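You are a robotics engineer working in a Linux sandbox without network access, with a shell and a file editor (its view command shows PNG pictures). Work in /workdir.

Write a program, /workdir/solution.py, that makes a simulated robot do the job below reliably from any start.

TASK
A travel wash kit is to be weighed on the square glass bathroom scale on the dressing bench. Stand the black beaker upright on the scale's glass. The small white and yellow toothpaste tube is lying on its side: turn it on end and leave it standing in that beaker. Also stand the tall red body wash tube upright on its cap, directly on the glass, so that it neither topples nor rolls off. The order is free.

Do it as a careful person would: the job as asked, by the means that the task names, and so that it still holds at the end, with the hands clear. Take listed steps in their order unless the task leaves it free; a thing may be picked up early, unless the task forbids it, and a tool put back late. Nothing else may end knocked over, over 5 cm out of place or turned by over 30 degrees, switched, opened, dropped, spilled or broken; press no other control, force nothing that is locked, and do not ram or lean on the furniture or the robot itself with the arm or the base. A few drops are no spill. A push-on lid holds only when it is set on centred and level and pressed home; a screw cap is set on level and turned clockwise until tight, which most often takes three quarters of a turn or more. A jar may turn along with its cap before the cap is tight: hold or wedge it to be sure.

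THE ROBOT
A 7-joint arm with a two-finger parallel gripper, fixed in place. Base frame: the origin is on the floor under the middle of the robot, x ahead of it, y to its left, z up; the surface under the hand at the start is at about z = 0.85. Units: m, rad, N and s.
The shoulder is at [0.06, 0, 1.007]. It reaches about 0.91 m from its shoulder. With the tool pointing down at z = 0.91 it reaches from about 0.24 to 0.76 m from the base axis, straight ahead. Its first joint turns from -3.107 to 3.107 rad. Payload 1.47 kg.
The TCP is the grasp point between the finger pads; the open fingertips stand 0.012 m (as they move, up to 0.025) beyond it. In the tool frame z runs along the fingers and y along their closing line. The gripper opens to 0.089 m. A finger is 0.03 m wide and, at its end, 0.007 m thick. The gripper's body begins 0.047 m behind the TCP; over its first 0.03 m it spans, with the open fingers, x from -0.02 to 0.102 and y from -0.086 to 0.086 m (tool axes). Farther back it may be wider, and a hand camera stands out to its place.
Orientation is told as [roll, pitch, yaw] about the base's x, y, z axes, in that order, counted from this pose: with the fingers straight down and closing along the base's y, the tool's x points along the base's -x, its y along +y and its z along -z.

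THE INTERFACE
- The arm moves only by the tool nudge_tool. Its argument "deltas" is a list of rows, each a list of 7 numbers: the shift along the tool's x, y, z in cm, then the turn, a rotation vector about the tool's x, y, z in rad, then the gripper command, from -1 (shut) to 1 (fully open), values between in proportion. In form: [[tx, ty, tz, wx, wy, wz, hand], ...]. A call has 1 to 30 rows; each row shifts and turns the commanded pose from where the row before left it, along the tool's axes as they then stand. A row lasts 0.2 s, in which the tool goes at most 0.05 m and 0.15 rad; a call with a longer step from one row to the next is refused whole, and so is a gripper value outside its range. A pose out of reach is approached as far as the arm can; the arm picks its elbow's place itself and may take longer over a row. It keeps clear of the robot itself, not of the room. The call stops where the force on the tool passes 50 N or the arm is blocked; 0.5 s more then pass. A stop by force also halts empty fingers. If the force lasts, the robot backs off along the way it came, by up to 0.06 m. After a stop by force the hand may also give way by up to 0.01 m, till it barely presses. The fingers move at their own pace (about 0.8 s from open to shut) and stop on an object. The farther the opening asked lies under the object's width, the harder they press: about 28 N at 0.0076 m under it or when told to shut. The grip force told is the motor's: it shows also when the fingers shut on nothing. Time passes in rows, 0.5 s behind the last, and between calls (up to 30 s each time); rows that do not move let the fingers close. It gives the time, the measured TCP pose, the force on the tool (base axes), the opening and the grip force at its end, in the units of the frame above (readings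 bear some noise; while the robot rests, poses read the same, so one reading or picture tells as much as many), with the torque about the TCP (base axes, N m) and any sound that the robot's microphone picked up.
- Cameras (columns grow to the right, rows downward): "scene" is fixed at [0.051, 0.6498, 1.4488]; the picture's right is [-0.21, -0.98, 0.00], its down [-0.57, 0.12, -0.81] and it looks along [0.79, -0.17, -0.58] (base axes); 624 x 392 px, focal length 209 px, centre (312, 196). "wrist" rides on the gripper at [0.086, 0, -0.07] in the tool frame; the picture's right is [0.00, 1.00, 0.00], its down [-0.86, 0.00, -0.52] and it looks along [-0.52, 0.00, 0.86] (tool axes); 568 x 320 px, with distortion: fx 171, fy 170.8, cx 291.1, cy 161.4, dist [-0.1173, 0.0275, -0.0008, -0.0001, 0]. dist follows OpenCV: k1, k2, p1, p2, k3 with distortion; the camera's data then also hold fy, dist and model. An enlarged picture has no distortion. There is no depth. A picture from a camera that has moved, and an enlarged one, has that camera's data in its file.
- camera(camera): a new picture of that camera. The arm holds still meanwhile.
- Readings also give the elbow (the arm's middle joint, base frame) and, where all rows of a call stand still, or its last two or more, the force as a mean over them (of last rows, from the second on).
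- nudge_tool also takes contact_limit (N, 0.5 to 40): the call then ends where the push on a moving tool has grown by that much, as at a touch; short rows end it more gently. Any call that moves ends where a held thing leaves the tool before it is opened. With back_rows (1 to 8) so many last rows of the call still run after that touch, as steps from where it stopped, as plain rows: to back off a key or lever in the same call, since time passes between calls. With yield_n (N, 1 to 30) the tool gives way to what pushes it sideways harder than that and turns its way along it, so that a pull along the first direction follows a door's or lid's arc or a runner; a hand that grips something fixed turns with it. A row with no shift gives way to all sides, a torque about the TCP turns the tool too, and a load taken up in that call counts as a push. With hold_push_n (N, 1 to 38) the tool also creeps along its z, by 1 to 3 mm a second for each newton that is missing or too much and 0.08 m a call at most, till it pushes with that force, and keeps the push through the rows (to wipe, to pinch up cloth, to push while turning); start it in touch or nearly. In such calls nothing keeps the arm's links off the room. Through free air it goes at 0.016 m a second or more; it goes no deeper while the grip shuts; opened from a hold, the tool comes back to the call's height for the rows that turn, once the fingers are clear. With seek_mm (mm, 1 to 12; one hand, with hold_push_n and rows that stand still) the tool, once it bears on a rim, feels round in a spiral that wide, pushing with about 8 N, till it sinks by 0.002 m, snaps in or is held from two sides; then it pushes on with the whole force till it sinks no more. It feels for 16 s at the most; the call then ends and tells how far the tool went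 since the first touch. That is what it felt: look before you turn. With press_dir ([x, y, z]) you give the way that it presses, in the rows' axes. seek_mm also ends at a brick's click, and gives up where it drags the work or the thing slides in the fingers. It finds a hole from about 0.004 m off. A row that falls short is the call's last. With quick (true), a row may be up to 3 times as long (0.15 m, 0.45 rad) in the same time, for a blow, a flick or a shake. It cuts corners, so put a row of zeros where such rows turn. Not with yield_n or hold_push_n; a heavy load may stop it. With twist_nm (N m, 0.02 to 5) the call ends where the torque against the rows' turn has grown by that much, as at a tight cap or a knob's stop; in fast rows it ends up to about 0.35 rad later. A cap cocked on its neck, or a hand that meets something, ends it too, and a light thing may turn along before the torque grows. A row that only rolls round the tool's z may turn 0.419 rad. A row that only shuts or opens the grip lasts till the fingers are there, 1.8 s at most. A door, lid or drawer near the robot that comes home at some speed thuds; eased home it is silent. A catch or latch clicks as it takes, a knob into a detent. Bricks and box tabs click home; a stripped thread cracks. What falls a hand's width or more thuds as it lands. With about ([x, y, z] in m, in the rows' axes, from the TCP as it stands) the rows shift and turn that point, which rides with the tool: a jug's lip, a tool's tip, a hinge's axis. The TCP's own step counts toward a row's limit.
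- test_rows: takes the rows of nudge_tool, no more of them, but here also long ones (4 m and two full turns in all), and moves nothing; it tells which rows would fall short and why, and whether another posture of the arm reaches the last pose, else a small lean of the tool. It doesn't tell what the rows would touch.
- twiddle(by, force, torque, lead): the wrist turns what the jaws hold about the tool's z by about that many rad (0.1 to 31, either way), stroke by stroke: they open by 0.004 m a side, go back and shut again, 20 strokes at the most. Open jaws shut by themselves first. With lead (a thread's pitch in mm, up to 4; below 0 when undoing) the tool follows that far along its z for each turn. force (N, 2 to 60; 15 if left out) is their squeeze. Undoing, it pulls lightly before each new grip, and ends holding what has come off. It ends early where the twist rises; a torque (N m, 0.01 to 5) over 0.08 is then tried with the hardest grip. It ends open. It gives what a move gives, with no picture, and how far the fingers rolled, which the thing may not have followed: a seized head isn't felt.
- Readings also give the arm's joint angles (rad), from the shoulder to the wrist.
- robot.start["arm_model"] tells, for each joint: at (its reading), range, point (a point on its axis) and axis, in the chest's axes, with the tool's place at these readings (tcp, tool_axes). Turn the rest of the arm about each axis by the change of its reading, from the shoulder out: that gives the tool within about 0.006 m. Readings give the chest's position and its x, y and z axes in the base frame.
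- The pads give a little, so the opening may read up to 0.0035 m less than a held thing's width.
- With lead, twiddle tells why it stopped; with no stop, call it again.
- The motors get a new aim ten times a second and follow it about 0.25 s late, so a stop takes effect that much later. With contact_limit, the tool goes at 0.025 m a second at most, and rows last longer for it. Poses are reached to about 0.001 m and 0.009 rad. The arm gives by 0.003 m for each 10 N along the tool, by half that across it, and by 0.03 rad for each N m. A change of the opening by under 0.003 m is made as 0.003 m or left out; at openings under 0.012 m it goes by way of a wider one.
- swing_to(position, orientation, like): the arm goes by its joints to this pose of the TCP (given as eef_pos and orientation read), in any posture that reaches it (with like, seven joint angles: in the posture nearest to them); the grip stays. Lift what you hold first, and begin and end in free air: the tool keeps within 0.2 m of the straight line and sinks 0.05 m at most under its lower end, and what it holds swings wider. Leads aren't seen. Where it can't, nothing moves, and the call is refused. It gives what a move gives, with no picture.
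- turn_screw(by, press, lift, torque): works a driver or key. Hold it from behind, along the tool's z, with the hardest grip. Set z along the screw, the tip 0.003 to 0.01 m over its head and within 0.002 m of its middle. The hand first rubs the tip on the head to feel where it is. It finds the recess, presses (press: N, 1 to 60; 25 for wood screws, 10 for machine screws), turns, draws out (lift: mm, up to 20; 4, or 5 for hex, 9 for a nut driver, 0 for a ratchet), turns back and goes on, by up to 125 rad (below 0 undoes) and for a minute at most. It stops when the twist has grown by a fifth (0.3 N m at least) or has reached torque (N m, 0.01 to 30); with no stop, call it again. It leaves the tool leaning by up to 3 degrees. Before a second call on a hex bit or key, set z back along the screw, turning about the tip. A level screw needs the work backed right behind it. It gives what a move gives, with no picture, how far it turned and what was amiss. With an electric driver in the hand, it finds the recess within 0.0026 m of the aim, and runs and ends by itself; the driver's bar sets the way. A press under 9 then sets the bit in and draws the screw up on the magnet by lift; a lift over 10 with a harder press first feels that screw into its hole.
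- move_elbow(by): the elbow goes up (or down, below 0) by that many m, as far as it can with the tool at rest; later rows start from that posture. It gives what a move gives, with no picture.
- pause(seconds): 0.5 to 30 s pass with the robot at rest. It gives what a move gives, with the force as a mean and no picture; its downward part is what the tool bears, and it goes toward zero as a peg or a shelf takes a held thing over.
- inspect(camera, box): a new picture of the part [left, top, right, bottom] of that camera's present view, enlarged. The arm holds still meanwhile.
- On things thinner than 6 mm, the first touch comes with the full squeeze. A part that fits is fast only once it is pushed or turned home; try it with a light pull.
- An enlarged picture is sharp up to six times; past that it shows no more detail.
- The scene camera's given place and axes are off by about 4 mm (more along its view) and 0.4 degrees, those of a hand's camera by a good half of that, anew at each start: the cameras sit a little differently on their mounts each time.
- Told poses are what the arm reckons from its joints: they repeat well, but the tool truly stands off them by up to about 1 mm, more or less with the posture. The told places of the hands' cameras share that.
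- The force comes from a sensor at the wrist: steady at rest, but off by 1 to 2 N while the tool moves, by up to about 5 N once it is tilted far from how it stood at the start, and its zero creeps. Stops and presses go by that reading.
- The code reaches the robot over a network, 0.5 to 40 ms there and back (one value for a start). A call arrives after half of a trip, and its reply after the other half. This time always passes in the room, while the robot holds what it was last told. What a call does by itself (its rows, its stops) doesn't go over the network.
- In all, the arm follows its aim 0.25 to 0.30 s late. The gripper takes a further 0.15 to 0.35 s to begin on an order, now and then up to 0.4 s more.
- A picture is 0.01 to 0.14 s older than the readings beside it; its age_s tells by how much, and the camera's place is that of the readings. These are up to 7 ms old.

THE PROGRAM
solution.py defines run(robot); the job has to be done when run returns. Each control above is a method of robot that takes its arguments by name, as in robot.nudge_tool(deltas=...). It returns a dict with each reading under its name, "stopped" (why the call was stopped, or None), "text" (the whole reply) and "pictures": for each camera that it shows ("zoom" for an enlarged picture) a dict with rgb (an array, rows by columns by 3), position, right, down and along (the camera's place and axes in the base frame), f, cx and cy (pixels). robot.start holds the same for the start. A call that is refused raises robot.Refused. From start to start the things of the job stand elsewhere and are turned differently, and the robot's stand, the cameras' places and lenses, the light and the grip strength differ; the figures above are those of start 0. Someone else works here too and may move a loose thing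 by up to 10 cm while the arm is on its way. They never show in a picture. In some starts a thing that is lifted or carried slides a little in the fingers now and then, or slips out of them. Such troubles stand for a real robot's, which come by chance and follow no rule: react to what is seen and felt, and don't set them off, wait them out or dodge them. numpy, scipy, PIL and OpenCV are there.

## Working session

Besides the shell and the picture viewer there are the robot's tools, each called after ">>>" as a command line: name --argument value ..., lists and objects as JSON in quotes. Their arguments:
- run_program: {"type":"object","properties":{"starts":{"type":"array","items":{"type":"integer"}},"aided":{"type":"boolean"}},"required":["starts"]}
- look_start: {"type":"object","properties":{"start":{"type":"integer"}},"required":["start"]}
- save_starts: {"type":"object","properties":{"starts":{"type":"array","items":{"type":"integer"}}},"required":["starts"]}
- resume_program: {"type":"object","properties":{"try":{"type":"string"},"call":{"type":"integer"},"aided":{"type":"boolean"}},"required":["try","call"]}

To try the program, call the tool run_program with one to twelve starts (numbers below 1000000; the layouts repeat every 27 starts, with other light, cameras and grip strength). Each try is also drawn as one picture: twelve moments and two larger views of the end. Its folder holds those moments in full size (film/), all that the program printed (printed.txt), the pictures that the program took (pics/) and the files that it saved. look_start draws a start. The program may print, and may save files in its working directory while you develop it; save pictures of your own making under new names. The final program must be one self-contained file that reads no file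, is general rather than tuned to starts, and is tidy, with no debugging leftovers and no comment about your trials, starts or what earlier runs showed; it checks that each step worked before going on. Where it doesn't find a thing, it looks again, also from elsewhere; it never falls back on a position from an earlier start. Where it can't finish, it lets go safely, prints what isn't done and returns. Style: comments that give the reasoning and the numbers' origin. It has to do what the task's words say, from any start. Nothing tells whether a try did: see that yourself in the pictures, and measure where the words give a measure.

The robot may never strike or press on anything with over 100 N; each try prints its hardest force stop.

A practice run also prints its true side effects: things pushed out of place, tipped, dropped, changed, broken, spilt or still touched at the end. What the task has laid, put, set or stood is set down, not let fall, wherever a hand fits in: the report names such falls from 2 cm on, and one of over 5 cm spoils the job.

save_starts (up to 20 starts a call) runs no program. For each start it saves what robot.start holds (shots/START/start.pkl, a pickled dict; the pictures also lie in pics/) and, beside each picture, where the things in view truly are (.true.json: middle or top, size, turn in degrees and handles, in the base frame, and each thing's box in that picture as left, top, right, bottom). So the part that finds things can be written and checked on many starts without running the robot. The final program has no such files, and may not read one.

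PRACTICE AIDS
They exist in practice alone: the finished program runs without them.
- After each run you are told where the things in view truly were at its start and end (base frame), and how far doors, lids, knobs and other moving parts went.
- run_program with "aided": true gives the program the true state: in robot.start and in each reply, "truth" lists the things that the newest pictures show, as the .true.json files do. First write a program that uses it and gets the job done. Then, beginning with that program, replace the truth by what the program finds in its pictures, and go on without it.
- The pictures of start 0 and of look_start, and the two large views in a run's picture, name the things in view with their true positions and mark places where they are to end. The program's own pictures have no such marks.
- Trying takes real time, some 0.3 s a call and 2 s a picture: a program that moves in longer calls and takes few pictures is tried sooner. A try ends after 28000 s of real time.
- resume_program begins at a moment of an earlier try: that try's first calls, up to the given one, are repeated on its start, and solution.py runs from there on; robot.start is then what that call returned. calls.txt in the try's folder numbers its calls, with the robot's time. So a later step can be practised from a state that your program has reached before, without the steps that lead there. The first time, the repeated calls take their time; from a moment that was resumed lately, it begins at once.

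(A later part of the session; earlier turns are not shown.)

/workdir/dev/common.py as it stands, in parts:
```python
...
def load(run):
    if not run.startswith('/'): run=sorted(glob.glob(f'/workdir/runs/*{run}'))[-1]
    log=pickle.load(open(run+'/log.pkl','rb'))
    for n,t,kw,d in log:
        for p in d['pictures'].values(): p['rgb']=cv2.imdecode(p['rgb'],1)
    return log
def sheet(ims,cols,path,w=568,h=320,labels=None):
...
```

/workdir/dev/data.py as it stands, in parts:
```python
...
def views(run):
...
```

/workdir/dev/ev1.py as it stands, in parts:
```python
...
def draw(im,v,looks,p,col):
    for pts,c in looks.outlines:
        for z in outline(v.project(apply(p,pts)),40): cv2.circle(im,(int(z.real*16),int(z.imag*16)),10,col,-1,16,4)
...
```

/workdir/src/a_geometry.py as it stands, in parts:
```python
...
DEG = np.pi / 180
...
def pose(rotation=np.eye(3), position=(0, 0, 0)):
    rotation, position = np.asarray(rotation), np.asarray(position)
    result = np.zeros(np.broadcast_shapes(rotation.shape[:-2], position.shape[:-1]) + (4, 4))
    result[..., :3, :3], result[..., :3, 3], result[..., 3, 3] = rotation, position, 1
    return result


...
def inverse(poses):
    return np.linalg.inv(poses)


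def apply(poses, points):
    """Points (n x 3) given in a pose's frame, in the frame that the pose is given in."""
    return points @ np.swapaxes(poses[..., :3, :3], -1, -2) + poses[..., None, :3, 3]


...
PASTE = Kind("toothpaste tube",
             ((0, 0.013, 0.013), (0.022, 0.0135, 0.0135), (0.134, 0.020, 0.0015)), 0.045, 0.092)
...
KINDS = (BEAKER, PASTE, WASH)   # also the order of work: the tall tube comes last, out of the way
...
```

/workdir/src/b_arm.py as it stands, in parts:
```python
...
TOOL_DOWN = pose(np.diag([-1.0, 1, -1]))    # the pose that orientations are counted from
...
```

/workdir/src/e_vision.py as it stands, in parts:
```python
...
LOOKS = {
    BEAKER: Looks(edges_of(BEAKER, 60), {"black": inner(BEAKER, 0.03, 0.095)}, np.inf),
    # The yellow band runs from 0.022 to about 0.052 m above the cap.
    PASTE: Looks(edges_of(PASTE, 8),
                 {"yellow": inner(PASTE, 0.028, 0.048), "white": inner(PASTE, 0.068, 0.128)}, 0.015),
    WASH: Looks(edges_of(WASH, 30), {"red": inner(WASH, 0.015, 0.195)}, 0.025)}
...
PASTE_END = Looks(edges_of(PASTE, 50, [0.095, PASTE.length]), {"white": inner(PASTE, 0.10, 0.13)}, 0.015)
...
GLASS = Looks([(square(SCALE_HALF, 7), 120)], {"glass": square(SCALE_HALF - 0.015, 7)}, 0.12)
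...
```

View /workdir/v/a.png

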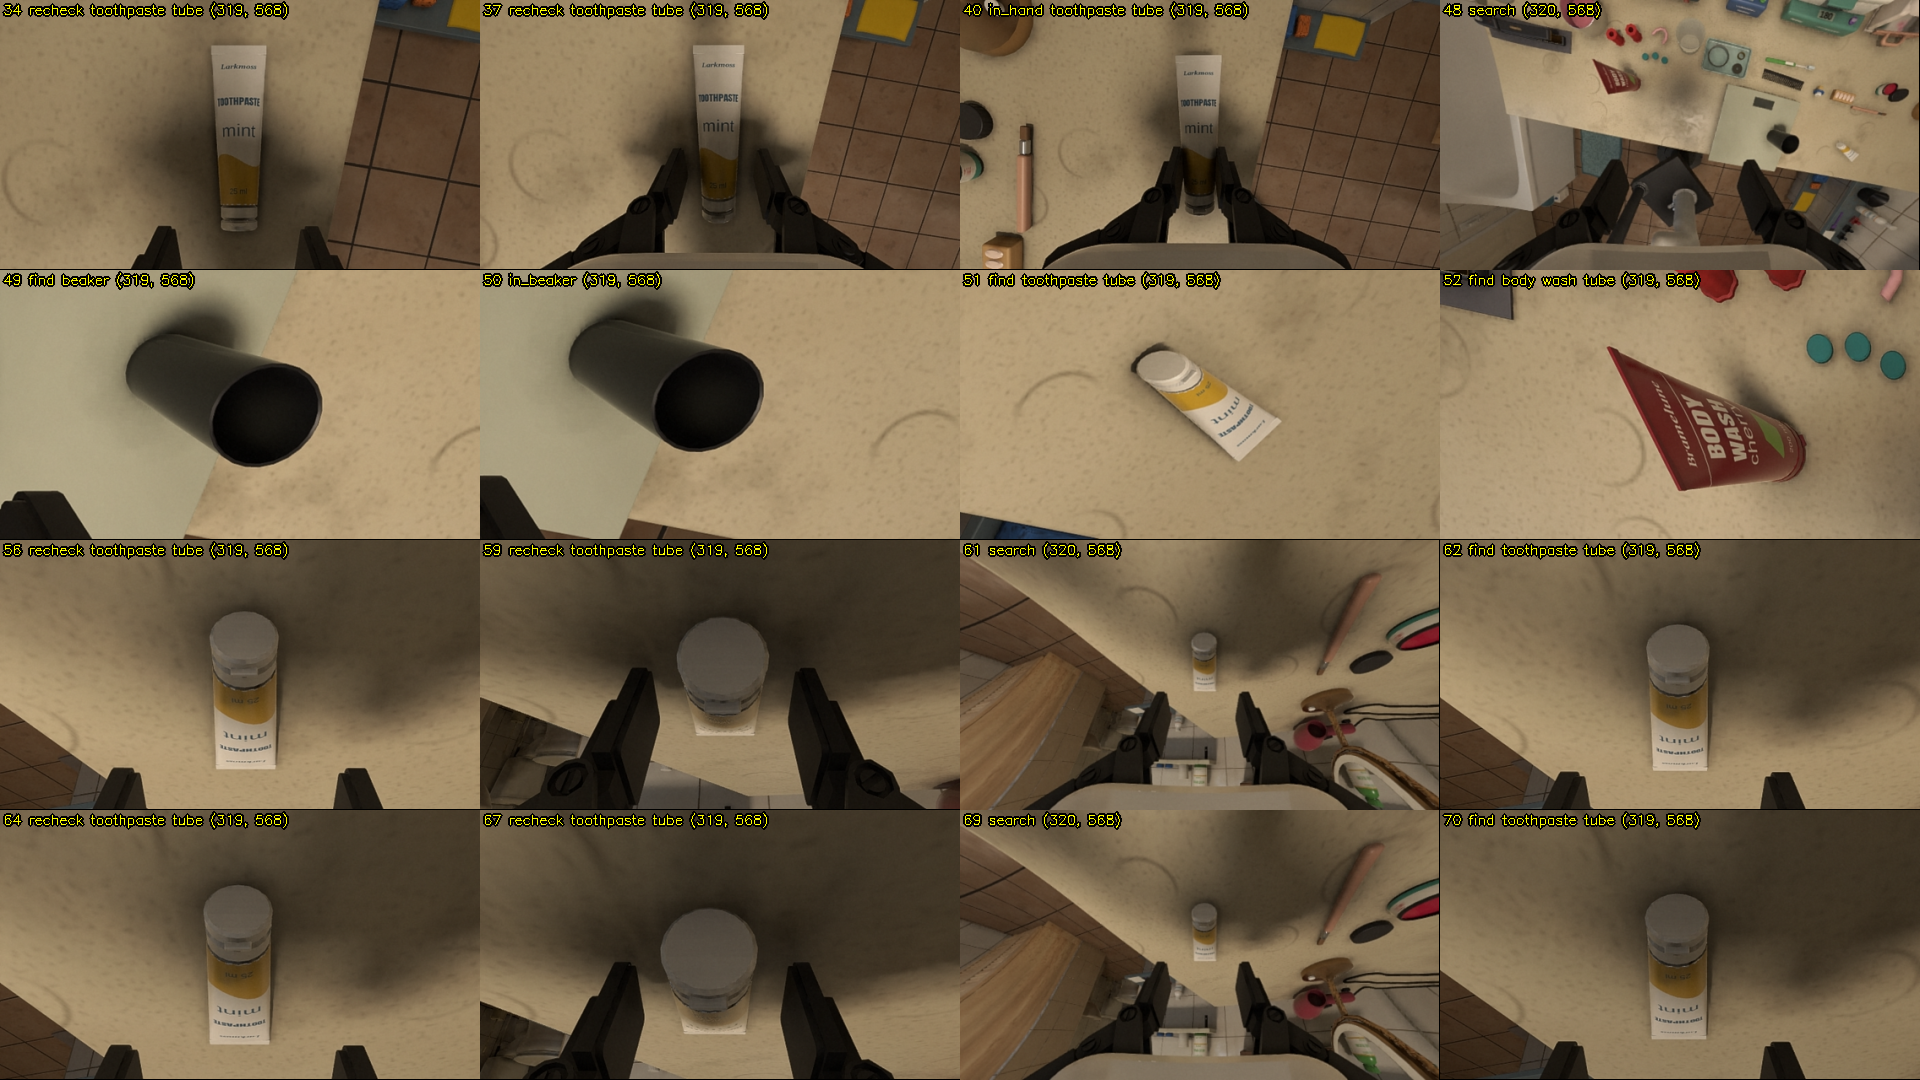

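```bash
cd /workdir/dev && python notes.py start62 28 160 | grep -v "fit find\|find \|in_beaker\|fit search" | cut -c1-135
```

```text
    search -> ['beaker', 'body wash tube', 'scale', 'toothpaste tube'] (array([0.28 , 0.282]), 45)
31 nudge_tool t46 [0.257 0.405 1.27 ] op 0.0628 F [-0.6  0.   0.2] 
32 swing_to t48 [0.49  0.37  1.131] op 0.0628 F [0.2 0.  0.1] 
33 swing_to t49 [0.663 0.21  0.954] op 0.0628 F [ 0.4 -0.4  0.6] 
34 inspect recheck toothpaste tube [243, 6, 338, 190]
      fit recheck toothpaste tube [0.696 0.036 0.866] ly e0.82 c0.89 s0.94 err [-2.  6. -5.]
     recheck toothpaste tube -> None
35 camera search 
    search -> [] (array([0.28 , 0.282]), 45)
37 nudge_tool t51 [0.663 0.21  0.953] op 0.0888 F [ 0.4  0.  -0.2] 
38 swing_to t54 [0.407 0.449 1.131] op 0.0888 F [-0.3  0.   0.2] 
39 swing_to t56 [0.085 0.449 1.27 ] op 0.0888 F [-0.8  0.   0. ] 
40 camera search 
    search -> ['beaker', 'body wash tube', 'scale', 'toothpaste tube'] (array([0.28 , 0.282]), 45)
45 nudge_tool t62 [0.084 0.449 1.27 ] op 0.0628 F [-0.7  0.3  0.2] 
46 swing_to t65 [0.446 0.429 1.135] op 0.0628 F [-0.1  0.5  0.4] 
47 swing_to t67 [0.702 0.127 0.953] op 0.0628 F [0.6 0.3 0.1] 
48 inspect recheck toothpaste tube [242, 10, 337, 187]
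      fit recheck toothpaste tube [ 0.714 -0.017  0.866] ly e0.85 c0.82 s1.00 err [ 1. -1. -5.]
     recheck toothpaste tube -> [ 0.714 -0.017  0.866]
49 nudge_tool t68 [0.703 0.126 0.954] op 0.0628 F [ 0.6  0.  -0.4] 
50 nudge_tool t72 [0.705 0.098 0.88 ] op 0.0628 F [0.5 0.1 0.1] 
51 inspect recheck toothpaste tube [236, 0, 347, 254]
      fit recheck toothpaste tube [ 0.714 -0.017  0.866] ly e0.84 c0.80 s1.00 err [ 0. -2. -5.]
     recheck toothpaste tube -> [ 0.714 -0.017  0.866]
52 nudge_tool t74 [0.706 0.098 0.88 ] op 0.0376 F [0.7 0.1 0. ] 
53 nudge_tool t77 [0.706 0.098 0.925] op 0.0376 F [ 0.6  0.1 -0.7] 
54 inspect in_hand toothpaste tube [221, 0, 358, 264]
      fit in_hand toothpaste tube [ 0.714 -0.017  0.912] ly e0.73 c0.75 s0.86 err [ 1. -1. -4.]
      fit in_hand toothpaste tube [ 0.714 -0.019  0.908] ly e0.74 c0.82 s0.88 err [ 0. -3. -5.]
     in_hand toothpaste tube -> [0.103 0.    0.053]
55 nudge_tool t84 [0.482 0.277 1.073] op 0.0372 F [ 0.1 -0.3 -0.9] 
56 nudge_tool t88 [0.35  0.371 1.103] op 0.0372 F [ 0.7 -0.7 -0.8] 
57 inspect in_hand toothpaste tube [221, 0, 358, 264]
      fit in_hand toothpaste tube [0.329 0.384 0.99 ] up e0.58 c0.58 s0.84 err [-2.  3. -1.]
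      fit in_hand toothpaste tube [0.322 0.388 0.994] up e0.72 c0.65 s0.86 err [-8.  5.  3.]
     in_hand toothpaste tube -> [0.097 0.    0.06 ]
58 inspect recheck beaker [0, 0, 568, 48]
      fit recheck beaker [0.328 0.384 0.875] up e0.59 c0.28 s0.26 err [ 0.  1. -1.]
     recheck beaker -> [0.328 0.384 0.875]
59 nudge_tool t89 [0.354 0.37  1.103] op 0.0372 F [ 0.5 -0.5 -0.8] 
60 nudge_tool t90 [0.354 0.369 1.087] op 0.0236 F [ 0.3 -0.3 -0.3] stopped in row 4: the held thing left the tool; the commanded pose i
61 nudge_tool t97 [0.547 0.226 1.032] op 0.0000 F [0.2 0.  0.1] 
62 nudge_tool t101 [0.706 0.098 0.924] op 0.0000 F [0.6 0.5 0.2] 
63 nudge_tool t103 [0.705 0.099 0.974] op 0.0000 F [ 0.6 -0.1  0.2] 
64 nudge_tool t104 [0.705 0.098 0.975] op 0.0620 F [0.8 0.1 0.1] 
65 nudge_tool t106 [0.702 0.121 1.035] op 0.0620 F [0.5 0.1 0.2] 
66 nudge_tool t107 [0.702 0.121 1.035] op 0.0888 F [0.5 0.1 0. ] 
67 swing_to t109 [0.599 0.21  1.181] op 0.0888 F [ 0.3 -0.1  0.1] 
68 swing_to t111 [0.432 0.253 1.27 ] op 0.0888 F [-0.2 -0.1  0.3] 
69 camera search 
    search -> ['beaker', 'body wash tube', 'scale', 'toothpaste tube'] (array([0.28 , 0.282]), 45)
74 nudge_tool t117 [0.432 0.252 1.27 ] op 0.0548 F [-0.4 -0.1  0.2] 
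75 swing_to t119 [0.263 0.489 0.983] op 0.0548 F [-0.3  0.   0.3] 
76 inspect recheck toothpaste tube [243, 80, 337, 227]
      fit recheck toothpaste tube [0.262 0.543 0.891] ly e0.83 c0.97 s1.00 err [ 0.  3. -5.]
     recheck toothpaste tube -> [0.262 0.543 0.891]
77 nudge_tool t121 [0.262 0.489 0.98 ] op 0.0548 F [-0.3 -0.2  0.5] 
78 nudge_tool t125 [0.261 0.497 0.902] op 0.0548 F [-0.3  0.1  0.3] 
79 inspect recheck toothpaste tube [222, 97, 368, 296]
      fit recheck toothpaste tube [0.263 0.543 0.891] ly e0.88 c0.83 s1.00 err [ 0.  2. -5.]
     recheck toothpaste tube -> [0.263 0.543 0.891]
80 nudge_tool t127 [0.261 0.497 0.902] op 0.0304 F [-0.4 -0.2  0.4] 
81 nudge_tool t128 [0.261 0.497 0.923] op 0.0304 F [-0.3  0.  -0.6] 
82 inspect in_hand toothpaste tube [205, 85, 382, 303]
      fit in_hand toothpaste tube [0.261 0.543 0.912] ly e0.82 c0.79 s0.65 err [ 0.  3. -4.]
      fit in_hand toothpaste tube [0.262 0.544 0.913] ly e0.87 c0.87 s0.40 err [1. 3. 0.]
     in_hand toothpaste tube -> [0.045 0.    0.016]
83 nudge_tool t134 [0.275 0.497 0.927] op 0.0304 F [-0.4  0.  -0.4] 
84 inspect in_hand toothpaste tube [205, 85, 382, 303]
      fit in_hand toothpaste tube [0.315 0.521 0.915] ly e0.81 c0.87 s0.65 err [ 2.  1. -4.]
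      fit in_hand toothpaste tube [0.315 0.521 0.917] ly e0.82 c0.89 s0.64 err [ 2.  1. -3.]
     in_hand toothpaste tube -> [0.045 0.    0.016]
85 nudge_tool t135 [0.275 0.496 0.928] op 0.0304 F [-0.3  0.  -0.2] 
86 nudge_tool t136 [0.275 0.497 0.907] op 0.0304 F [-0.3 -0.1 -0.1] 
87 nudge_tool t138 [0.275 0.497 0.903] op 0.0304 F [ 0.1 -0.3 -0.5] 
88 nudge_tool t140 [0.275 0.497 0.903] op 0.0552 F [-0.2  0.2  0.4] 
89 nudge_tool t141 [0.268 0.493 0.977] op 0.0552 F [-0.1 -0.2  0.1] 
90 nudge_tool t142 [0.268 0.493 0.977] op 0.0888 F [-0.1 -0.2  0.2] 
91 swing_to t145 [0.434 0.251 1.27 ] op 0.0888 F [-0.3  0.2  0.5] 
92 camera search 
    search -> ['beaker', 'body wash tube', 'scale', 'toothpaste tube'] (array([0.28 , 0.282]), 45)
97 nudge_tool t151 [0.434 0.25  1.271] op 0.0628 F [-0.4  0.2  0.4] 
98 swing_to t153 [0.36  0.386 1.128] op 0.0628 F [-0.5 -0.3  0.3] 
99 swing_to t155 [0.191 0.448 0.979] op 0.0628 F [-0.8  0.   0.9] 
100 inspect recheck toothpaste tube [243, 5, 338, 191]
      fit recheck toothpaste tube [0.315 0.521 0.891] ly e0.77 c0.92 s1.00 err [ 3.  3. -5.]
     recheck toothpaste tube -> [0.315 0.521 0.891]
101 nudge_tool t157 [0.191 0.45  0.978] op 0.0628 F [-0.5  0.   0.6] 
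102 nudge_tool t160 [0.217 0.465 0.904] op 0.0628 F [-0.6 -0.4  0.6] 
103 inspect recheck toothpaste tube [226, 0, 358, 262]
      fit recheck toothpaste tube [0.315 0.521 0.891] ly e0.77 c0.95 s1.00 err [ 2.  2. -5.]
     recheck toothpaste tube -> [0.315 0.521 0.891]
104 nudge_tool t162 [0.217 0.465 0.904] op 0.0372 F [-0.7 -0.5  0.9] 
105 nudge_tool t164 [0.217 0.465 0.924] op 0.0372 F [-0.6 -0.1  0.4] 
106 inspect in_hand toothpaste tube [212, 0, 373, 270]
      fit in_hand toothpaste tube [0.316 0.522 0.91 ] ly e0.66 c0.90 s0.82 err [ 3.  3. -5.]
      fit in_hand toothpaste tube [0.317 0.522 0.906] ly e0.73 c0.90 s0.82 err [ 4.  3. -6.]
     in_hand toothpaste tube -> [0.103 0.    0.053]
107 nudge_tool t171 [0.303 0.431 1.101] op 0.0372 F [ 0.1 -0.2 -0.7] 
108 nudge_tool t175 [0.352 0.359 1.103] op 0.0372 F [ 0.  -0.6 -0.1] 
109 inspect in_hand toothpaste tube [212, 0, 373, 270]
      fit in_hand toothpaste tube [0.335 0.374 0.991] up e0.49 c0.58 s0.86 err [-2.  0. -4.]
      fit in_hand toothpaste tube [0.324 0.388 0.997] up e0.79 c0.65 s0.84 err [-8.  8.  1.]
     in_hand toothpaste tube -> [0.092 0.    0.067]
110 inspect recheck beaker [0, 0, 568, 54]
      fit recheck beaker [0.336 0.373 0.875] up e0.55 c0.21 s0.24 err [ 1. -1. -1.]
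     recheck beaker -> None
111 nudge_tool t182 [0.261 0.452 1.056] op 0.0372 F [-0.3 -0.4 -0.3] 
112 nudge_tool t186 [0.216 0.464 0.924] op 0.0372 F [-0.6  0.3  0.1] 
113 nudge_tool t188 [0.217 0.464 0.905] op 0.0372 F [-0.6  0.6  1.9] 
114 nudge_tool t189 [0.217 0.464 0.904] op 0.0628 F [-0.8  0.   0.7] 
115 nudge_tool t191 [0.195 0.451 0.974] op 0.0628 F [-0.6  0.   0.6] 
116 nudge_tool t192 [0.195 0.451 0.974] op 0.0888 F [-0.7  0.2  0.4] 
117 swing_to t193 [0.25  0.454 1.126] op 0.0888 F [-0.6  0.3  0.5] 
118 swing_to t195 [0.258 0.404 1.269] op 0.0888 F [-1.   0.1  0.2] 
119 camera search 
    search -> ['beaker', 'body wash tube', 'scale', 'toothpaste tube'] (array([0.28 , 0.282]), 45)
124 nudge_tool t201 [0.258 0.404 1.27 ] op 0.0560 F [-0.7  0.1  0.7] 
125 swing_to t202 [0.227 0.331 1.372] op 0.0560 F [-0.9  0.1  0.4] 
126 swing_to t203 [0.19  0.512 1.26 ] op 0.0560 F [-0.9  0.6  1.2] 
127 swing_to t204 [0.066 0.639 1.101] op 0.0560 F [-0.9 -0.2  0.4] 
128 swing_to t205 [0.066 0.639 1.101] op 0.0560 F [-1.   0.3  0.7] 
129 inspect recheck body wash tube [243, 87, 338, 230]
      fit recheck body wash tube [0.075 0.672 0.85 ] up e0.60 c0.73 s1.00 err [ 0.  2. -0.]
     recheck body wash tube -> [0.075 0.672 0.85 ]
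130 nudge_tool t206 [0.065 0.64  1.101] op 0.0560 F [-0.8 -0.3  0.2] 
131 nudge_tool t210 [0.075 0.672 1.028] op 0.0560 F [-0.9  0.2  0.4] 
132 inspect recheck body wash tube [232, 118, 347, 320]
      fit recheck body wash tube [0.076 0.675 0.85 ] up e0.71 c0.51 s0.77 err [ 1.  5. -0.]
     recheck body wash tube -> [0.076 0.675 0.85 ]
133 nudge_tool t212 [0.075 0.672 1.028] op 0.0184 F [-0.5  0.   0.7] 
134 nudge_tool t214 [0.074 0.671 1.072] op 0.0184 F [-0.9  0.2 -1.8] 
135 inspect in_hand body wash tube [213, 105, 363, 320]
      fit in_hand body wash tube [0.075 0.671 0.895] up e0.56 c0.62 s0.52 err [1. 1. 0.]
      fit in_hand body wash tube [0.076 0.673 0.888] up e0.69 c0.63 s0.65 err [ 2.  4. -7.]
     in_hand body wash tube -> [-0.073 -0.     0.17 ]
136 nudge_tool t220 [0.269 0.435 1.079] op 0.0184 F [-0.7  0.1 -1.4] 
137 inspect in_hand body wash tube [221, 100, 357, 320]
      fit in_hand body wash tube [0.271 0.438 0.894] up e0.63 c0.54 s0.64 err [ 3.  3. -8.]
      fit in_hand body wash tube [0.27  0.437 0.893] up e0.64 c0.56 s0.64 err [  3.   2. -10.]
     in_hand body wash tube -> [-0.073 -0.     0.17 ]
138 camera scale_unmoved 
     scale_unmoved -> True
139 nudge_tool t221 [0.27  0.434 1.081] op 0.0184 F [-0.9  0.1 -1.4] 
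140 nudge_tool t222 [0.268 0.435 1.067] op 0.0184 F [-0.6 -0.1 -1.5] 
141 nudge_tool t226 [0.268 0.435 1.053] op 0.0184 F [-0.9  0.1 -0.6] stopped in row 15: the force on the tool changed by as much as was
142 nudge_tool t228 [0.268 0.435 1.053] op 0.0555 F [-0.9  0.1  0.7] 
143 nudge_tool t229 [0.246 0.413 1.122] op 0.0555 F [-0.9  0.3  0.6] 
144 nudge_tool t230 [0.246 0.413 1.122] op 0.0884 F [-0.9  0.3  0.7] 
145 swing_to t232 [0.256 0.405 1.269] op 0.0884 F [-0.2 -0.1  0.8] 
146 camera search 
    search -> ['beaker', 'scale', 'toothpaste tube'] (array([0.28 , 0.282]), 45)
151 swing_to t238 [0.086 0.449 1.27 ] op 0.0884 F [-0.6  0.2  0.7] 
152 camera search 
    search -> ['body wash tube'] (array([0.28 , 0.282]), 45)
154 nudge_tool t244 [0.085 0.449 1.27 ] op 0.0536 F [-0.7  0.3  0.6] 
155 nudge_tool t245 [0.085 0.449 1.27 ] op 0.0884 F [-0.5  0.3  0.7] 
156 swing_to t246 [0.085 0.449 1.27 ] op 0.0884 F [-0.6  0.3  0.6] 
157 camera search 
```

```bash
cd /workdir/dev && cat > ov.py <<'EOF'
# overlay of logged fits: python ov.py RUN:call,call RUN:call ...
from data import *
from ev1 import draw
ims=[];lab=[]
for a in sys.argv[1:]:
    r,cs=a.split(':');cs=[int(c) for c in cs.split(',')]
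    run=sorted(glob.glob(f'/workdir/runs/*start{r}'))[-1];notes=pickle.load(open(run+'/notes.pkl','rb'))
    for v in views(run):
        if v.i in cs:
            im=v.rgb.copy();fs=[n for n in notes if n[0]==v.i and n[1]=='fit']
            for j,n in enumerate(fs[:4]):
                k=[k for k in KINDS if k.name in n[2]]
                L=LOOKS[k[0]] if k else PASTE_END if 'in_beaker' in n[2] else GLASS
                draw(im,v,L,n[3][0],[(0,255,0),(255,0,255),(0,255,255),(255,255,0)][j])
            ims.append(im);lab.append(f'{r}:{v.i} {v.tag}')
sheet(ims,3,'/workdir/v/a.png',labels=lab)
EOF
python ov.py 62:54,57,58,106,109,110,135,137 54:41,42,64,66
```

```text
(no output)
```

View /workdir/v/a.png

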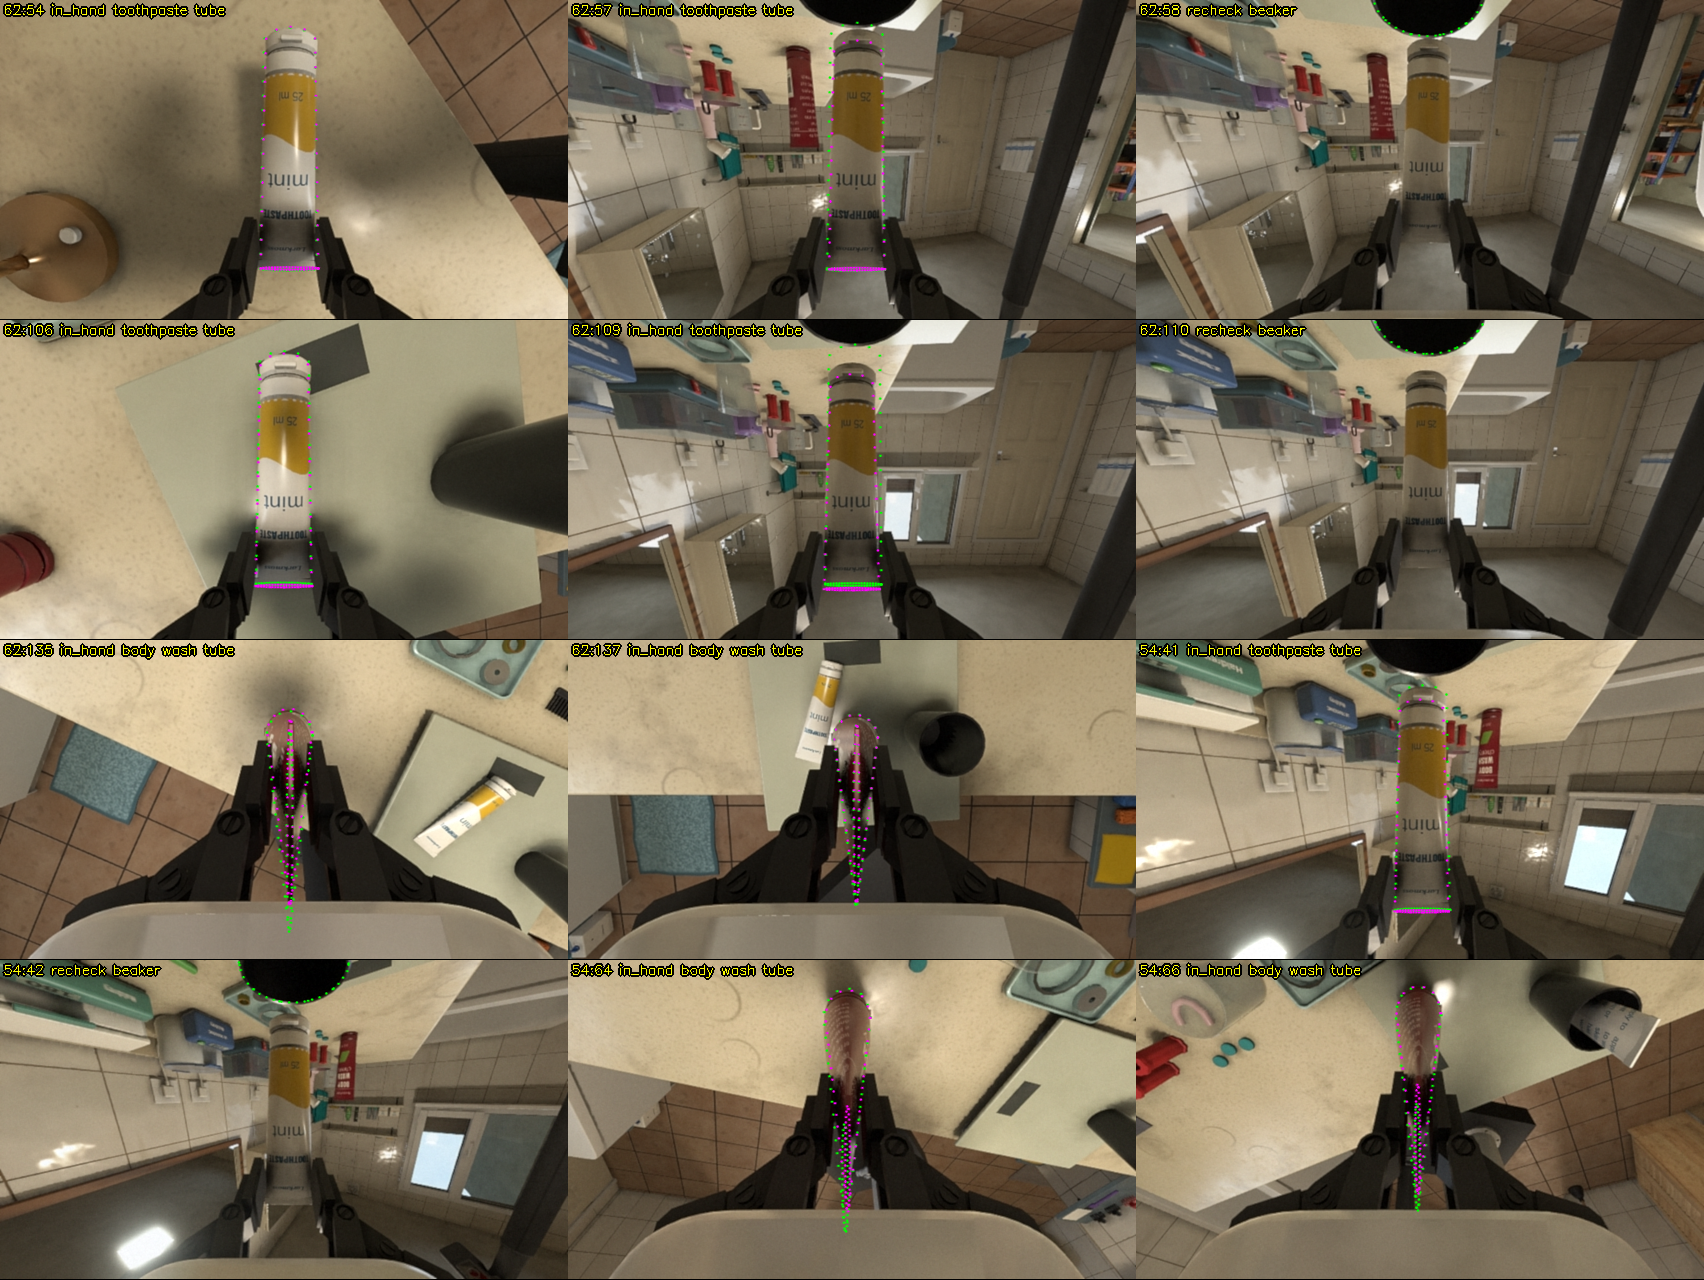

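```bash
cd /workdir/dev && cat > t11.py <<'EOF'
from data import *
kind=[k for k in KINDS if k.name.startswith(sys.argv[1])][0]
for run in sorted(glob.glob('/workdir/runs/00[78]*')):
    log=pickle.load(open(run+'/log.pkl','rb'));notes=pickle.load(open(run+'/notes.pkl','rb'))
    for i,(n,tag,kw,d) in enumerate(log):
        if 'eef_pos' in d: rd=d
        if tag=='in_hand '+kind.name and kind.name in d['truth']:
            t=d['truth'][kind.name]
            tool=pose(Rot.from_euler('xyz',rd['orientation']).as_matrix(),rd['eef_pos'])@TOOL_DOWN
            fs=[x[3] for x in notes if x[0]==i and x[1]=='fit'];res=[x[3] for x in notes if x[0]==i and x[1]=='in_hand'][0]
            f=lambda p:(apply(inverse(tool)@p,kind.middle)[0][[0,2]]*1000).round(0)
            el=lambda p:np.arcsin(p[2,2])/DEG
            cap=d['truth'].get('toothpaste flip cap' if kind is PASTE else 'body wash flip cap')
            print(run[-2:],i,'op%.4f'%rd['opening'],'true',(apply(inverse(tool),np.array([t['centre']]))[0][[0,2]]*1000).round(0),'tilt %.0f'%t['tilt'],
              '| un',f(fs[0][0]),'%.0f e%.2f'%(el(fs[0][0]),fs[0][1]),'| mv',f(fs[1][0]),'%.0f e%.2f'%(el(fs[1][0]),fs[1][1]),'| res',f(tool@res),'%.0f'%el(tool@res),
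              '' if cap is None else ('cap',(apply(inverse(tool),np.array([cap['centre']]))[0][[0,2]]*1000).round(0),(res[[0,2],3]*1000).round(0)))
EOF
python t11.py tooth | sed 's/array//g'
```

```text
54 38 op0.0371 true [37. 29.] tilt 1 | un [38. 35.] -5 e0.73 | mv [38. 36.] -4 e0.76 | res [38. 35.] -6 ('cap', ([97., 50.]), ([103.,  53.]))
54 41 op0.0371 true [36. 31.] tilt 97 | un [34. 36.] 89 e0.73 | mv [30. 41.] 86 e0.80 | res [38. 35.] 90 ('cap', ([96., 54.]), ([103.,  53.]))
55 40 op0.0372 true [28. 45.] tilt 1 | un [28. 49.] -6 e0.76 | mv [30. 48.] -3 e0.81 | res [27. 50.] -6 ('cap', ([78., 85.]), ([82., 88.]))
55 43 op0.0372 true [28. 45.] tilt 95 | un [26. 50.] 90 e0.69 | mv [23. 52.] 87 e0.76 | res [27. 50.] 90 ('cap', ([77., 85.]), ([82., 88.]))
56 166 op0.0372 true [29. 44.] tilt 1 | un [27. 50.] -6 e0.74 | mv [27. 50.] -5 e0.77 | res [27. 50.] -6 ('cap', ([79., 85.]), ([82., 88.]))
56 169 op0.0372 true [28. 45.] tilt 95 | un [27. 49.] 90 e0.55 | mv [24. 53.] 84 e0.69 | res [24. 53.] 84 ('cap', ([78., 86.]), ([75., 96.]))
58 38 op0.0296 true [24. 29.] tilt 1 | un [23. 33.] -6 e0.78 | mv [22. 31.] -4 e0.82 | res [23. 33.] -6 ('cap', ([-33.,   1.]), ([-35.,  -1.]))
58 40 op0.0296 true [24. 30.] tilt 1 | un [23. 33.] -6 e0.80 | mv [21. 31.] -2 e0.81 | res [23. 33.] -6 ('cap', ([-34.,   1.]), ([-35.,  -1.]))
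58 63 op0.0372 true [28. 46.] tilt 1 | un [27. 50.] -6 e0.78 | mv [28. 49.] -5 e0.80 | res [27. 50.] -6 ('cap', ([78., 86.]), ([82., 88.]))
58 66 op0.0372 true [28. 46.] tilt 95 | un [27. 50.] 90 e0.70 | mv [25. 52.] 86 e0.73 | res [27. 50.] 90 ('cap', ([78., 87.]), ([82., 88.]))
60 50 op0.0303 true [24. 11.] tilt 1 | un [22. 15.] -5 e0.75 | mv [22. 12.] -7 e0.78 | res [22. 16.] -6 ('cap', ([-40.,  14.]), ([-45.,  16.]))
60 52 op0.0303 true [24. 10.] tilt 1 | un [22. 14.] -5 e0.81 | mv [22. 13.] -5 e0.83 | res [22. 16.] -6 ('cap', ([-40.,  14.]), ([-45.,  16.]))
60 79 op0.0371 true [30. 46.] tilt 1 | un [27. 50.] -6 e0.79 | mv [28. 49.] -6 e0.80 | res [27. 50.] -6 ('cap', ([81., 86.]), ([82., 88.]))
60 82 op0.0371 true [30. 47.] tilt 95 | un [27. 50.] 90 e0.69 | mv [25. 53.] 84 e0.74 | res [27. 50.] 90 ('cap', ([80., 87.]), ([82., 88.]))
61 39 op0.0371 true [30. 45.] tilt 1 | un [27. 50.] -6 e0.73 | mv [30. 49.] -1 e0.75 | res [27. 50.] -6 ('cap', ([80., 86.]), ([82., 88.]))
61 42 op0.0371 true [30. 45.] tilt 95 | un [27. 50.] 90 e0.63 | mv [25. 54.] 83 e0.74 | res [27. 50.] 90 ('cap', ([80., 85.]), ([82., 88.]))
62 54 op0.0376 true [38. 32.] tilt 1 | un [38. 36.] -6 e0.73 | mv [39. 37.] -3 e0.74 | res [38. 35.] -6 ('cap', ([99., 53.]), ([103.,  53.]))
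62 57 op0.0372 true [38. 33.] tilt 95 | un [38. 35.] 90 e0.58 | mv [33. 41.] 88 e0.72 | res [33. 41.] 88 ('cap', ([99., 53.]), ([97., 60.]))
62 82 op0.0304 true [-24.  12.] tilt 1 | un [-22.  16.] -6 e0.82 | mv [-22.  11.] -3 e0.87 | res [-22.  16.] -6 ('cap', ([41., 15.]), ([45., 16.]))
62 84 op0.0304 true [-24.  12.] tilt 1 | un [-22.  16.] -5 e0.81 | mv [-22.  15.] -6 e0.82 | res [-22.  16.] -5 ('cap', ([40., 16.]), ([45., 16.]))
62 106 op0.0372 true [35. 29.] tilt 1 | un [37. 36.] -6 e0.66 | mv [38. 36.] -3 e0.73 | res [38. 35.] -6 ('cap', ([96., 50.]), ([103.,  53.]))
62 109 op0.0372 true [34. 32.] tilt 97 | un [37. 34.] 90 e0.49 | mv [30. 42.] 83 e0.79 | res [30. 42.] 83 ('cap', ([94., 56.]), ([92., 67.]))Traceback (most recent call last):
  File "/workdir/dev/t11.py", line 10, in <module>
    fs=[x[3] for x in notes if x[0]==i and x[1]=='fit'];res=[x[3] for x in notes if x[0]==i and x[1]=='in_hand'][0]
                                                            ~~~~~~~~~~~~~~~~~~~~~~~~~~~~~~~~~~~~~~~~~~~~~~~~~~~~^^^
IndexError: list index out of range
```

```bash
cd /workdir/dev && python t11.py body | sed 's/array//g'; python t11.py beak | cut -c1-120
```

```text
54 64 op0.0160 true [-7. 78.] tilt 0 | un [-0. 71.] 90 e0.56 | mv [-4. 81.] 90 e0.71 | res [-4. 81.] 90 ('cap', ([ -7., 176.]), ([ -5., 183.]))
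54 66 op0.0125 true [-8. 88.] tilt 0 | un [-4. 81.] 90 e0.61 | mv [-3. 89.] 89 e0.65 | res [-4. 81.] 90 ('cap', ([ -8., 187.]), ([ -5., 183.]))
55 64 op0.0192 true [-6. 70.] tilt 0 | un [-1. 71.] 90 e0.70 | mv [ 0. 72.] 88 e0.75 | res [ 0. 72.] 90 ('cap', ([ -6., 168.]), ([  0., 173.]))
55 66 op0.0192 true [-6. 70.] tilt 0 | un [-0. 72.] 90 e0.52 | mv [-4. 72.] 90 e0.66 | res [-4. 72.] 90 ('cap', ([ -6., 169.]), ([ -3., 174.]))
56 213 op0.0184 true [-4. 71.] tilt 1 | un [-1. 72.] 90 e0.64 | mv [-4. 72.] 89 e0.66 | res [ 0. 71.] 90 ('cap', ([ -5., 170.]), ([  0., 173.]))
56 215 op0.0184 true [-5. 72.] tilt 1 | un [ 0. 72.] 90 e0.53 | mv [-3. 76.] 89 e0.65 | res [-3. 76.] 89 ('cap', ([ -5., 170.]), ([ -5., 178.]))
58 87 op0.0188 true [-2. 71.] tilt 0 | un [ 0. 72.] 90 e0.60 | mv [-4. 76.] 88 e0.68 | res [ 0. 72.] 90 ('cap', ([ -2., 170.]), ([ -0., 173.]))
58 89 op0.0184 true [-2. 71.] tilt 0 | un [-0. 72.] 90 e0.62 | mv [-7. 74.] 87 e0.69 | res [-0. 72.] 90 ('cap', ([ -2., 170.]), ([ -0., 173.]))
59 134 op0.0184 true [-5. 73.] tilt 0 | un [ 0. 72.] 90 e0.58 | mv [ 3. 68.] 89 e0.67 | res [ 0. 72.] 90 ('cap', ([ -5., 171.]), ([  0., 173.]))
59 136 op0.0164 true [-5. 77.] tilt 0 | un [ 0. 72.] 90 e0.52 | mv [-3. 80.] 89 e0.63 | res [-3. 80.] 89 ('cap', ([ -5., 176.]), ([ -2., 181.]))
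60 107 op0.0187 true [-1. 71.] tilt 0 | un [-0. 72.] 90 e0.65 | mv [-1. 77.] 89 e0.67 | res [-0. 72.] 90 ('cap', ([ -1., 169.]), ([  0., 173.]))
60 109 op0.0187 true [-1. 70.] tilt 0 | un [-0. 71.] 90 e0.64 | mv [-7. 78.] 89 e0.65 | res [ 0. 72.] 90 ('cap', ([ -0., 168.]), ([  0., 173.]))
61 64 op0.0189 true [-1. 71.] tilt 0 | un [-0. 71.] 90 e0.62 | mv [ 0. 73.] 90 e0.66 | res [-0. 71.] 90 ('cap', ([ -1., 169.]), ([  0., 173.]))
61 66 op0.0189 true [-2. 71.] tilt 0 | un [ 0. 71.] 90 e0.64 | mv [-7. 76.] 90 e0.68 | res [ 0. 71.] 90 ('cap', ([ -2., 169.]), ([  0., 173.]))
62 135 op0.0184 true [-32.  69.] tilt 0 | un [-31.  70.] 90 e0.56 | mv [-31.  77.] 90 e0.69 | res [-31.  77.] 90 ('cap', ([-72., 159.]), ([-73., 170.]))
62 137 op0.0184 true [-32.  68.] tilt 0 | un [-31.  77.] 90 e0.63 | mv [-32.  79.] 90 e0.64 | res [-31.  77.] 90 ('cap', ([-72., 159.]), ([-73., 170.]))
63 131 op0.0184 true [-3. 71.] tilt 0 | un [-1. 72.] 90 e0.69 | mv [-3. 73.] 90 e0.73 | res [-0. 72.] 90 ('cap', ([ -4., 170.]), ([  0., 173.]))
63 134 op0.0163 true [-4. 76.] tilt 1 | un [-0. 71.] 90 e0.53 | mv [ 3. 82.] 85 e0.71 | res [ 3. 82.] 85 ('cap', ([ -5., 175.]), ([ -5., 184.]))
64 130 op0.0184 true [-5. 72.] tilt 1 | un [-1. 72.] 89 e0.60 | mv [-4. 75.] 90 e0.68 | res [-0. 72.] 90 ('cap', ([ -5., 170.]), ([  0., 173.]))
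64 133 op0.0184 true [-6. 72.] tilt 1 | un [-0. 72.] 90 e0.61 | mv [-4. 74.] 86 e0.67 | res [-0. 72.] 90 ('cap', ([ -5., 170.]), ([  0., 173.]))
65 171 op0.0184 true [-2. 71.] tilt 0 | un [-0. 72.] 90 e0.58 | mv [ 1. 91.] 86 e0.64 | res [-0. 72.] 90 ('cap', ([ -2., 170.]), ([  0., 173.]))
65 173 op0.0184 true [-2. 71.] tilt 1 | un [ 0. 72.] 90 e0.54 | mv [-0. 66.] 89 e0.64 | res [-0. 66.] 89 ('cap', ([ -2., 170.]), ([ -1., 168.]))
66 70 op0.0192 true [-2. 70.] tilt 0 | un [-0. 72.] 90 e0.65 | mv [-3. 72.] 88 e0.68 | res [-0. 72.] 90 ('cap', ([ -2., 169.]), ([  0., 173.]))
66 72 op0.0192 true [-1. 70.] tilt 0 | un [ 0. 71.] 90 e0.68 | mv [-4. 74.] 89 e0.70 | res [ 0. 71.] 90 ('cap', ([ -2., 168.]), ([  0., 173.]))
67 68 op0.0189 true [-8. 70.] tilt 1 | un [-0. 71.] 90 e0.44 | mv [-9. 88.] 86 e0.66 | res [-9. 88.] 86 ('cap', ([ -8., 169.]), ([-17., 189.]))
67 70 op0.0170 true [-8. 74.] tilt 4 | un [-9. 88.] 90 e0.55 | mv [-6. 89.] 89 e0.60 | res [-9. 88.] 90 ('cap', ([ -9., 173.]), ([-17., 189.]))
54 14 op0.0608 true [-2. 25.] tilt 0 | un [-0. 26.] 90 e0.70 | mv [-0. 25.] 89 e0.72 | res [-0. 26.] 90 
54 16 op0.0608 true [-2. 26.] tilt 0 | un [-0. 25.] 90 e0.68 | mv [-1. 27.] 89 e0.69 | res [ 0. 26.] 90 
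55 16 op0.0592 true [-1. 25.] tilt 0 | un [-0. 25.] 89 e0.67 | mv [-2. 27.] 88 e0.71 | res [ 0. 26.] 90 
55 18 op0.0592 true [-1. 25.] tilt 0 | un [-1. 25.] 90 e0.66 | mv [-1. 25.] 89 e0.66 | res [-0. 26.] 90 
56 38 op0.0607 true [-0. 26.] tilt 0 | un [ 0. 26.] 89 e0.73 | mv [ 0. 25.] 89 e0.78 | res [-0. 26.] 90 
56 40 op0.0607 true [-0. 26.] tilt 0 | un [-0. 25.] 89 e0.76 | mv [-0. 26.] 89 e0.77 | res [ 0. 25.] 90 ('cap', array([2
56 82 op0.0607 true [ 0. 24.] tilt 0 | un [-0. 25.] 89 e0.71 | mv [-0. 25.] 89 e0.73 | res [-0. 26.] 90 
56 84 op0.0607 true [-0. 24.] tilt 0 | un [-1. 25.] 90 e0.64 | mv [-2. 26.] 89 e0.65 | res [-0. 26.] 90 ('cap', array([1
56 123 op0.0592 true [-0. 26.] tilt 0 | un [-0. 26.] 90 e0.71 | mv [-1. 26.] 90 e0.73 | res [ 0. 25.] 90 
56 125 op0.0592 true [-0. 26.] tilt 1 | un [-0. 26.] 90 e0.68 | mv [-2. 27.] 89 e0.72 | res [ 0. 25.] 90 ('cap', array([
58 14 op0.0600 true [-1. 26.] tilt 0 | un [-0. 25.] 90 e0.65 | mv [ 1. 25.] 90 e0.67 | res [ 0. 26.] 90 
58 16 op0.0600 true [-0. 26.] tilt 0 | un [-0. 25.] 90 e0.61 | mv [-3. 29.] 87 e0.64 | res [-0. 26.] 90 
59 16 op0.0596 true [-0. 25.] tilt 0 | un [ 1. 26.] 90 e0.61 | mv [-1. 29.] 88 e0.70 | res [ 0. 25.] 90 
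59 18 op0.0572 true [ 0. 20.] tilt 0 | un [-0. 25.] 90 e0.37 | mv [-5. 29.] 86 e0.68 | res [-5. 29.] 86 
60 22 op0.0581 true [ 0. 25.] tilt 0 | un [-0. 25.] 90 e0.63 | mv [-0. 24.] 89 e0.65 | res [ 0. 26.] 90 
60 24 op0.0581 true [ 0. 26.] tilt 1 | un [-1. 25.] 90 e0.63 | mv [-3. 29.] 87 e0.67 | res [-0. 26.] 90 
61 16 op0.0584 true [-1. 25.] tilt 0 | un [ 0. 25.] 90 e0.73 | mv [-0. 25.] 89 e0.78 | res [-0. 25.] 90 
61 18 op0.0584 true [-1. 25.] tilt 1 | un [ 0. 25.] 90 e0.71 | mv [ 1. 24.] 88 e0.79 | res [ 0. 26.] 90 
62 16 op0.0612 true [-4. 25.] tilt 0 | un [-1. 26.] 89 e0.77 | mv [-2. 27.] 89 e0.80 | res [-0. 25.] 90 
62 18 op0.0604 true [-4. 25.] tilt 0 | un [-1. 25.] 90 e0.66 | mv [-2. 26.] 90 e0.68 | res [-0. 25.] 90 
63 22 op0.0609 true [-1. 25.] tilt 0 | un [-0. 25.] 90 e0.66 | mv [ 0. 25.] 90 e0.69 | res [-0. 26.] 90 
63 24 op0.0609 true [-0. 25.] tilt 0 | un [-0. 25.] 90 e0.66 | mv [-3. 29.] 87 e0.69 | res [-0. 26.] 90 
64 16 op0.0604 true [-6. 27.] tilt 0 | un [-6. 28.] 90 e0.72 | mv [-6. 29.] 90 e0.76 | res [-6. 27.] 90 
64 18 op0.0604 true [-8. 36.] tilt 0 | un [-5. 29.] 89 e0.63 | mv [-8. 34.] 89 e0.88 | res [-8. 34.] 89 
65 25 op0.0612 true [-11.  29.] tilt 0 | un [-13.  28.] 89 e0.61 | mv [-21.  30.] 83 e0.74 | res [-21.  30.] 83 
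65 60 op0.0600 true [12. 32.] tilt 87 | un [18. 21.] 3 e0.33 | mv [13. 30.] 3 e0.71 | res [13. 30.] 3 
65 63 op0.0600 true [12. 31.] tilt 1 | un [12. 30.] 90 e0.65 | mv [12. 30.] 90 e0.67 | res [13. 30.] 90 
66 21 op0.0588 true [-1. 24.] tilt 0 | un [-1. 25.] 89 e0.65 | mv [-4. 30.] 88 e0.67 | res [ 0. 25.] 90 
66 23 op0.0588 true [-1. 25.] tilt 0 | un [-1. 25.] 90 e0.58 | mv [-1. 29.] 86 e0.65 | res [-0. 25.] 90 ('cap', array([-
67 20 op0.0608 true [ 3. 25.] tilt 0 | un [ 1. 26.] 90 e0.58 | mv [-2. 31.] 86 e0.68 | res [ 0. 25.] 90 
67 22 op0.0608 true [ 3. 26.] tilt 0 | un [ 0. 26.] 90 e0.58 | mv [-2. 31.] 86 e0.81 | res [-2. 31.] 86 
73 20 op0.0608 true [ 0. 26.] tilt 0 | un [ 0. 25.] 90 e0.64 | mv [ 0. 26.] 89 e0.68 | res [-0. 25.] 90 
73 22 op0.0608 true [ 0. 25.] tilt 1 | un [ 0. 25.] 89 e0.62 | mv [ 1. 25.] 89 e0.66 | res [-0. 26.] 90 ('cap', array([-
84 15 op0.0601 true [-1. 24.] tilt 0 | un [-0. 25.] 89 e0.66 | mv [-4. 30.] 88 e0.69 | res [ 0. 25.] 90 
84 17 op0.0601 true [-2. 24.] tilt 0 | un [-0. 25.] 90 e0.59 | mv [-3. 29.] 89 e0.64 | res [ 0. 25.] 90 Traceback (most recent call last):
  File "/workdir/dev/t11.py", line 10, in <module>
    fs=[x[3] for x in notes if x[0]==i and x[1]=='fit'];res=[x[3] for x in notes if x[0]==i and x[1]=='in_hand'][0]
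                                                            ~~~~~~~~~~~~~~~~~~~~~~~~~~~~~~~~~~~~~~~~~~~~~~~~~~~~^^^
IndexError: list index out of range
```

```bash
cd /workdir && grep -n -i "refus" runs/008_start{73,67,62}/calls.txt | cut -c1-330; sed -n 1,14p runs/008_start73/calls.txt | cut -c1-260
```

```text
1 2.4 s swing_to
2 4.6 s swing_to
3 4.6 s camera
4 6.5 s swing_to
5 6.6 s camera
6 8.2 s inspect
7 8.7 s inspect
8 9.5 s inspect
9 10.8 s inspect
10 13.0 s swing_to
11 13.0 s camera
12 14.0 s inspect
13 17.3 s swing_to
14 17.4 s inspect
```

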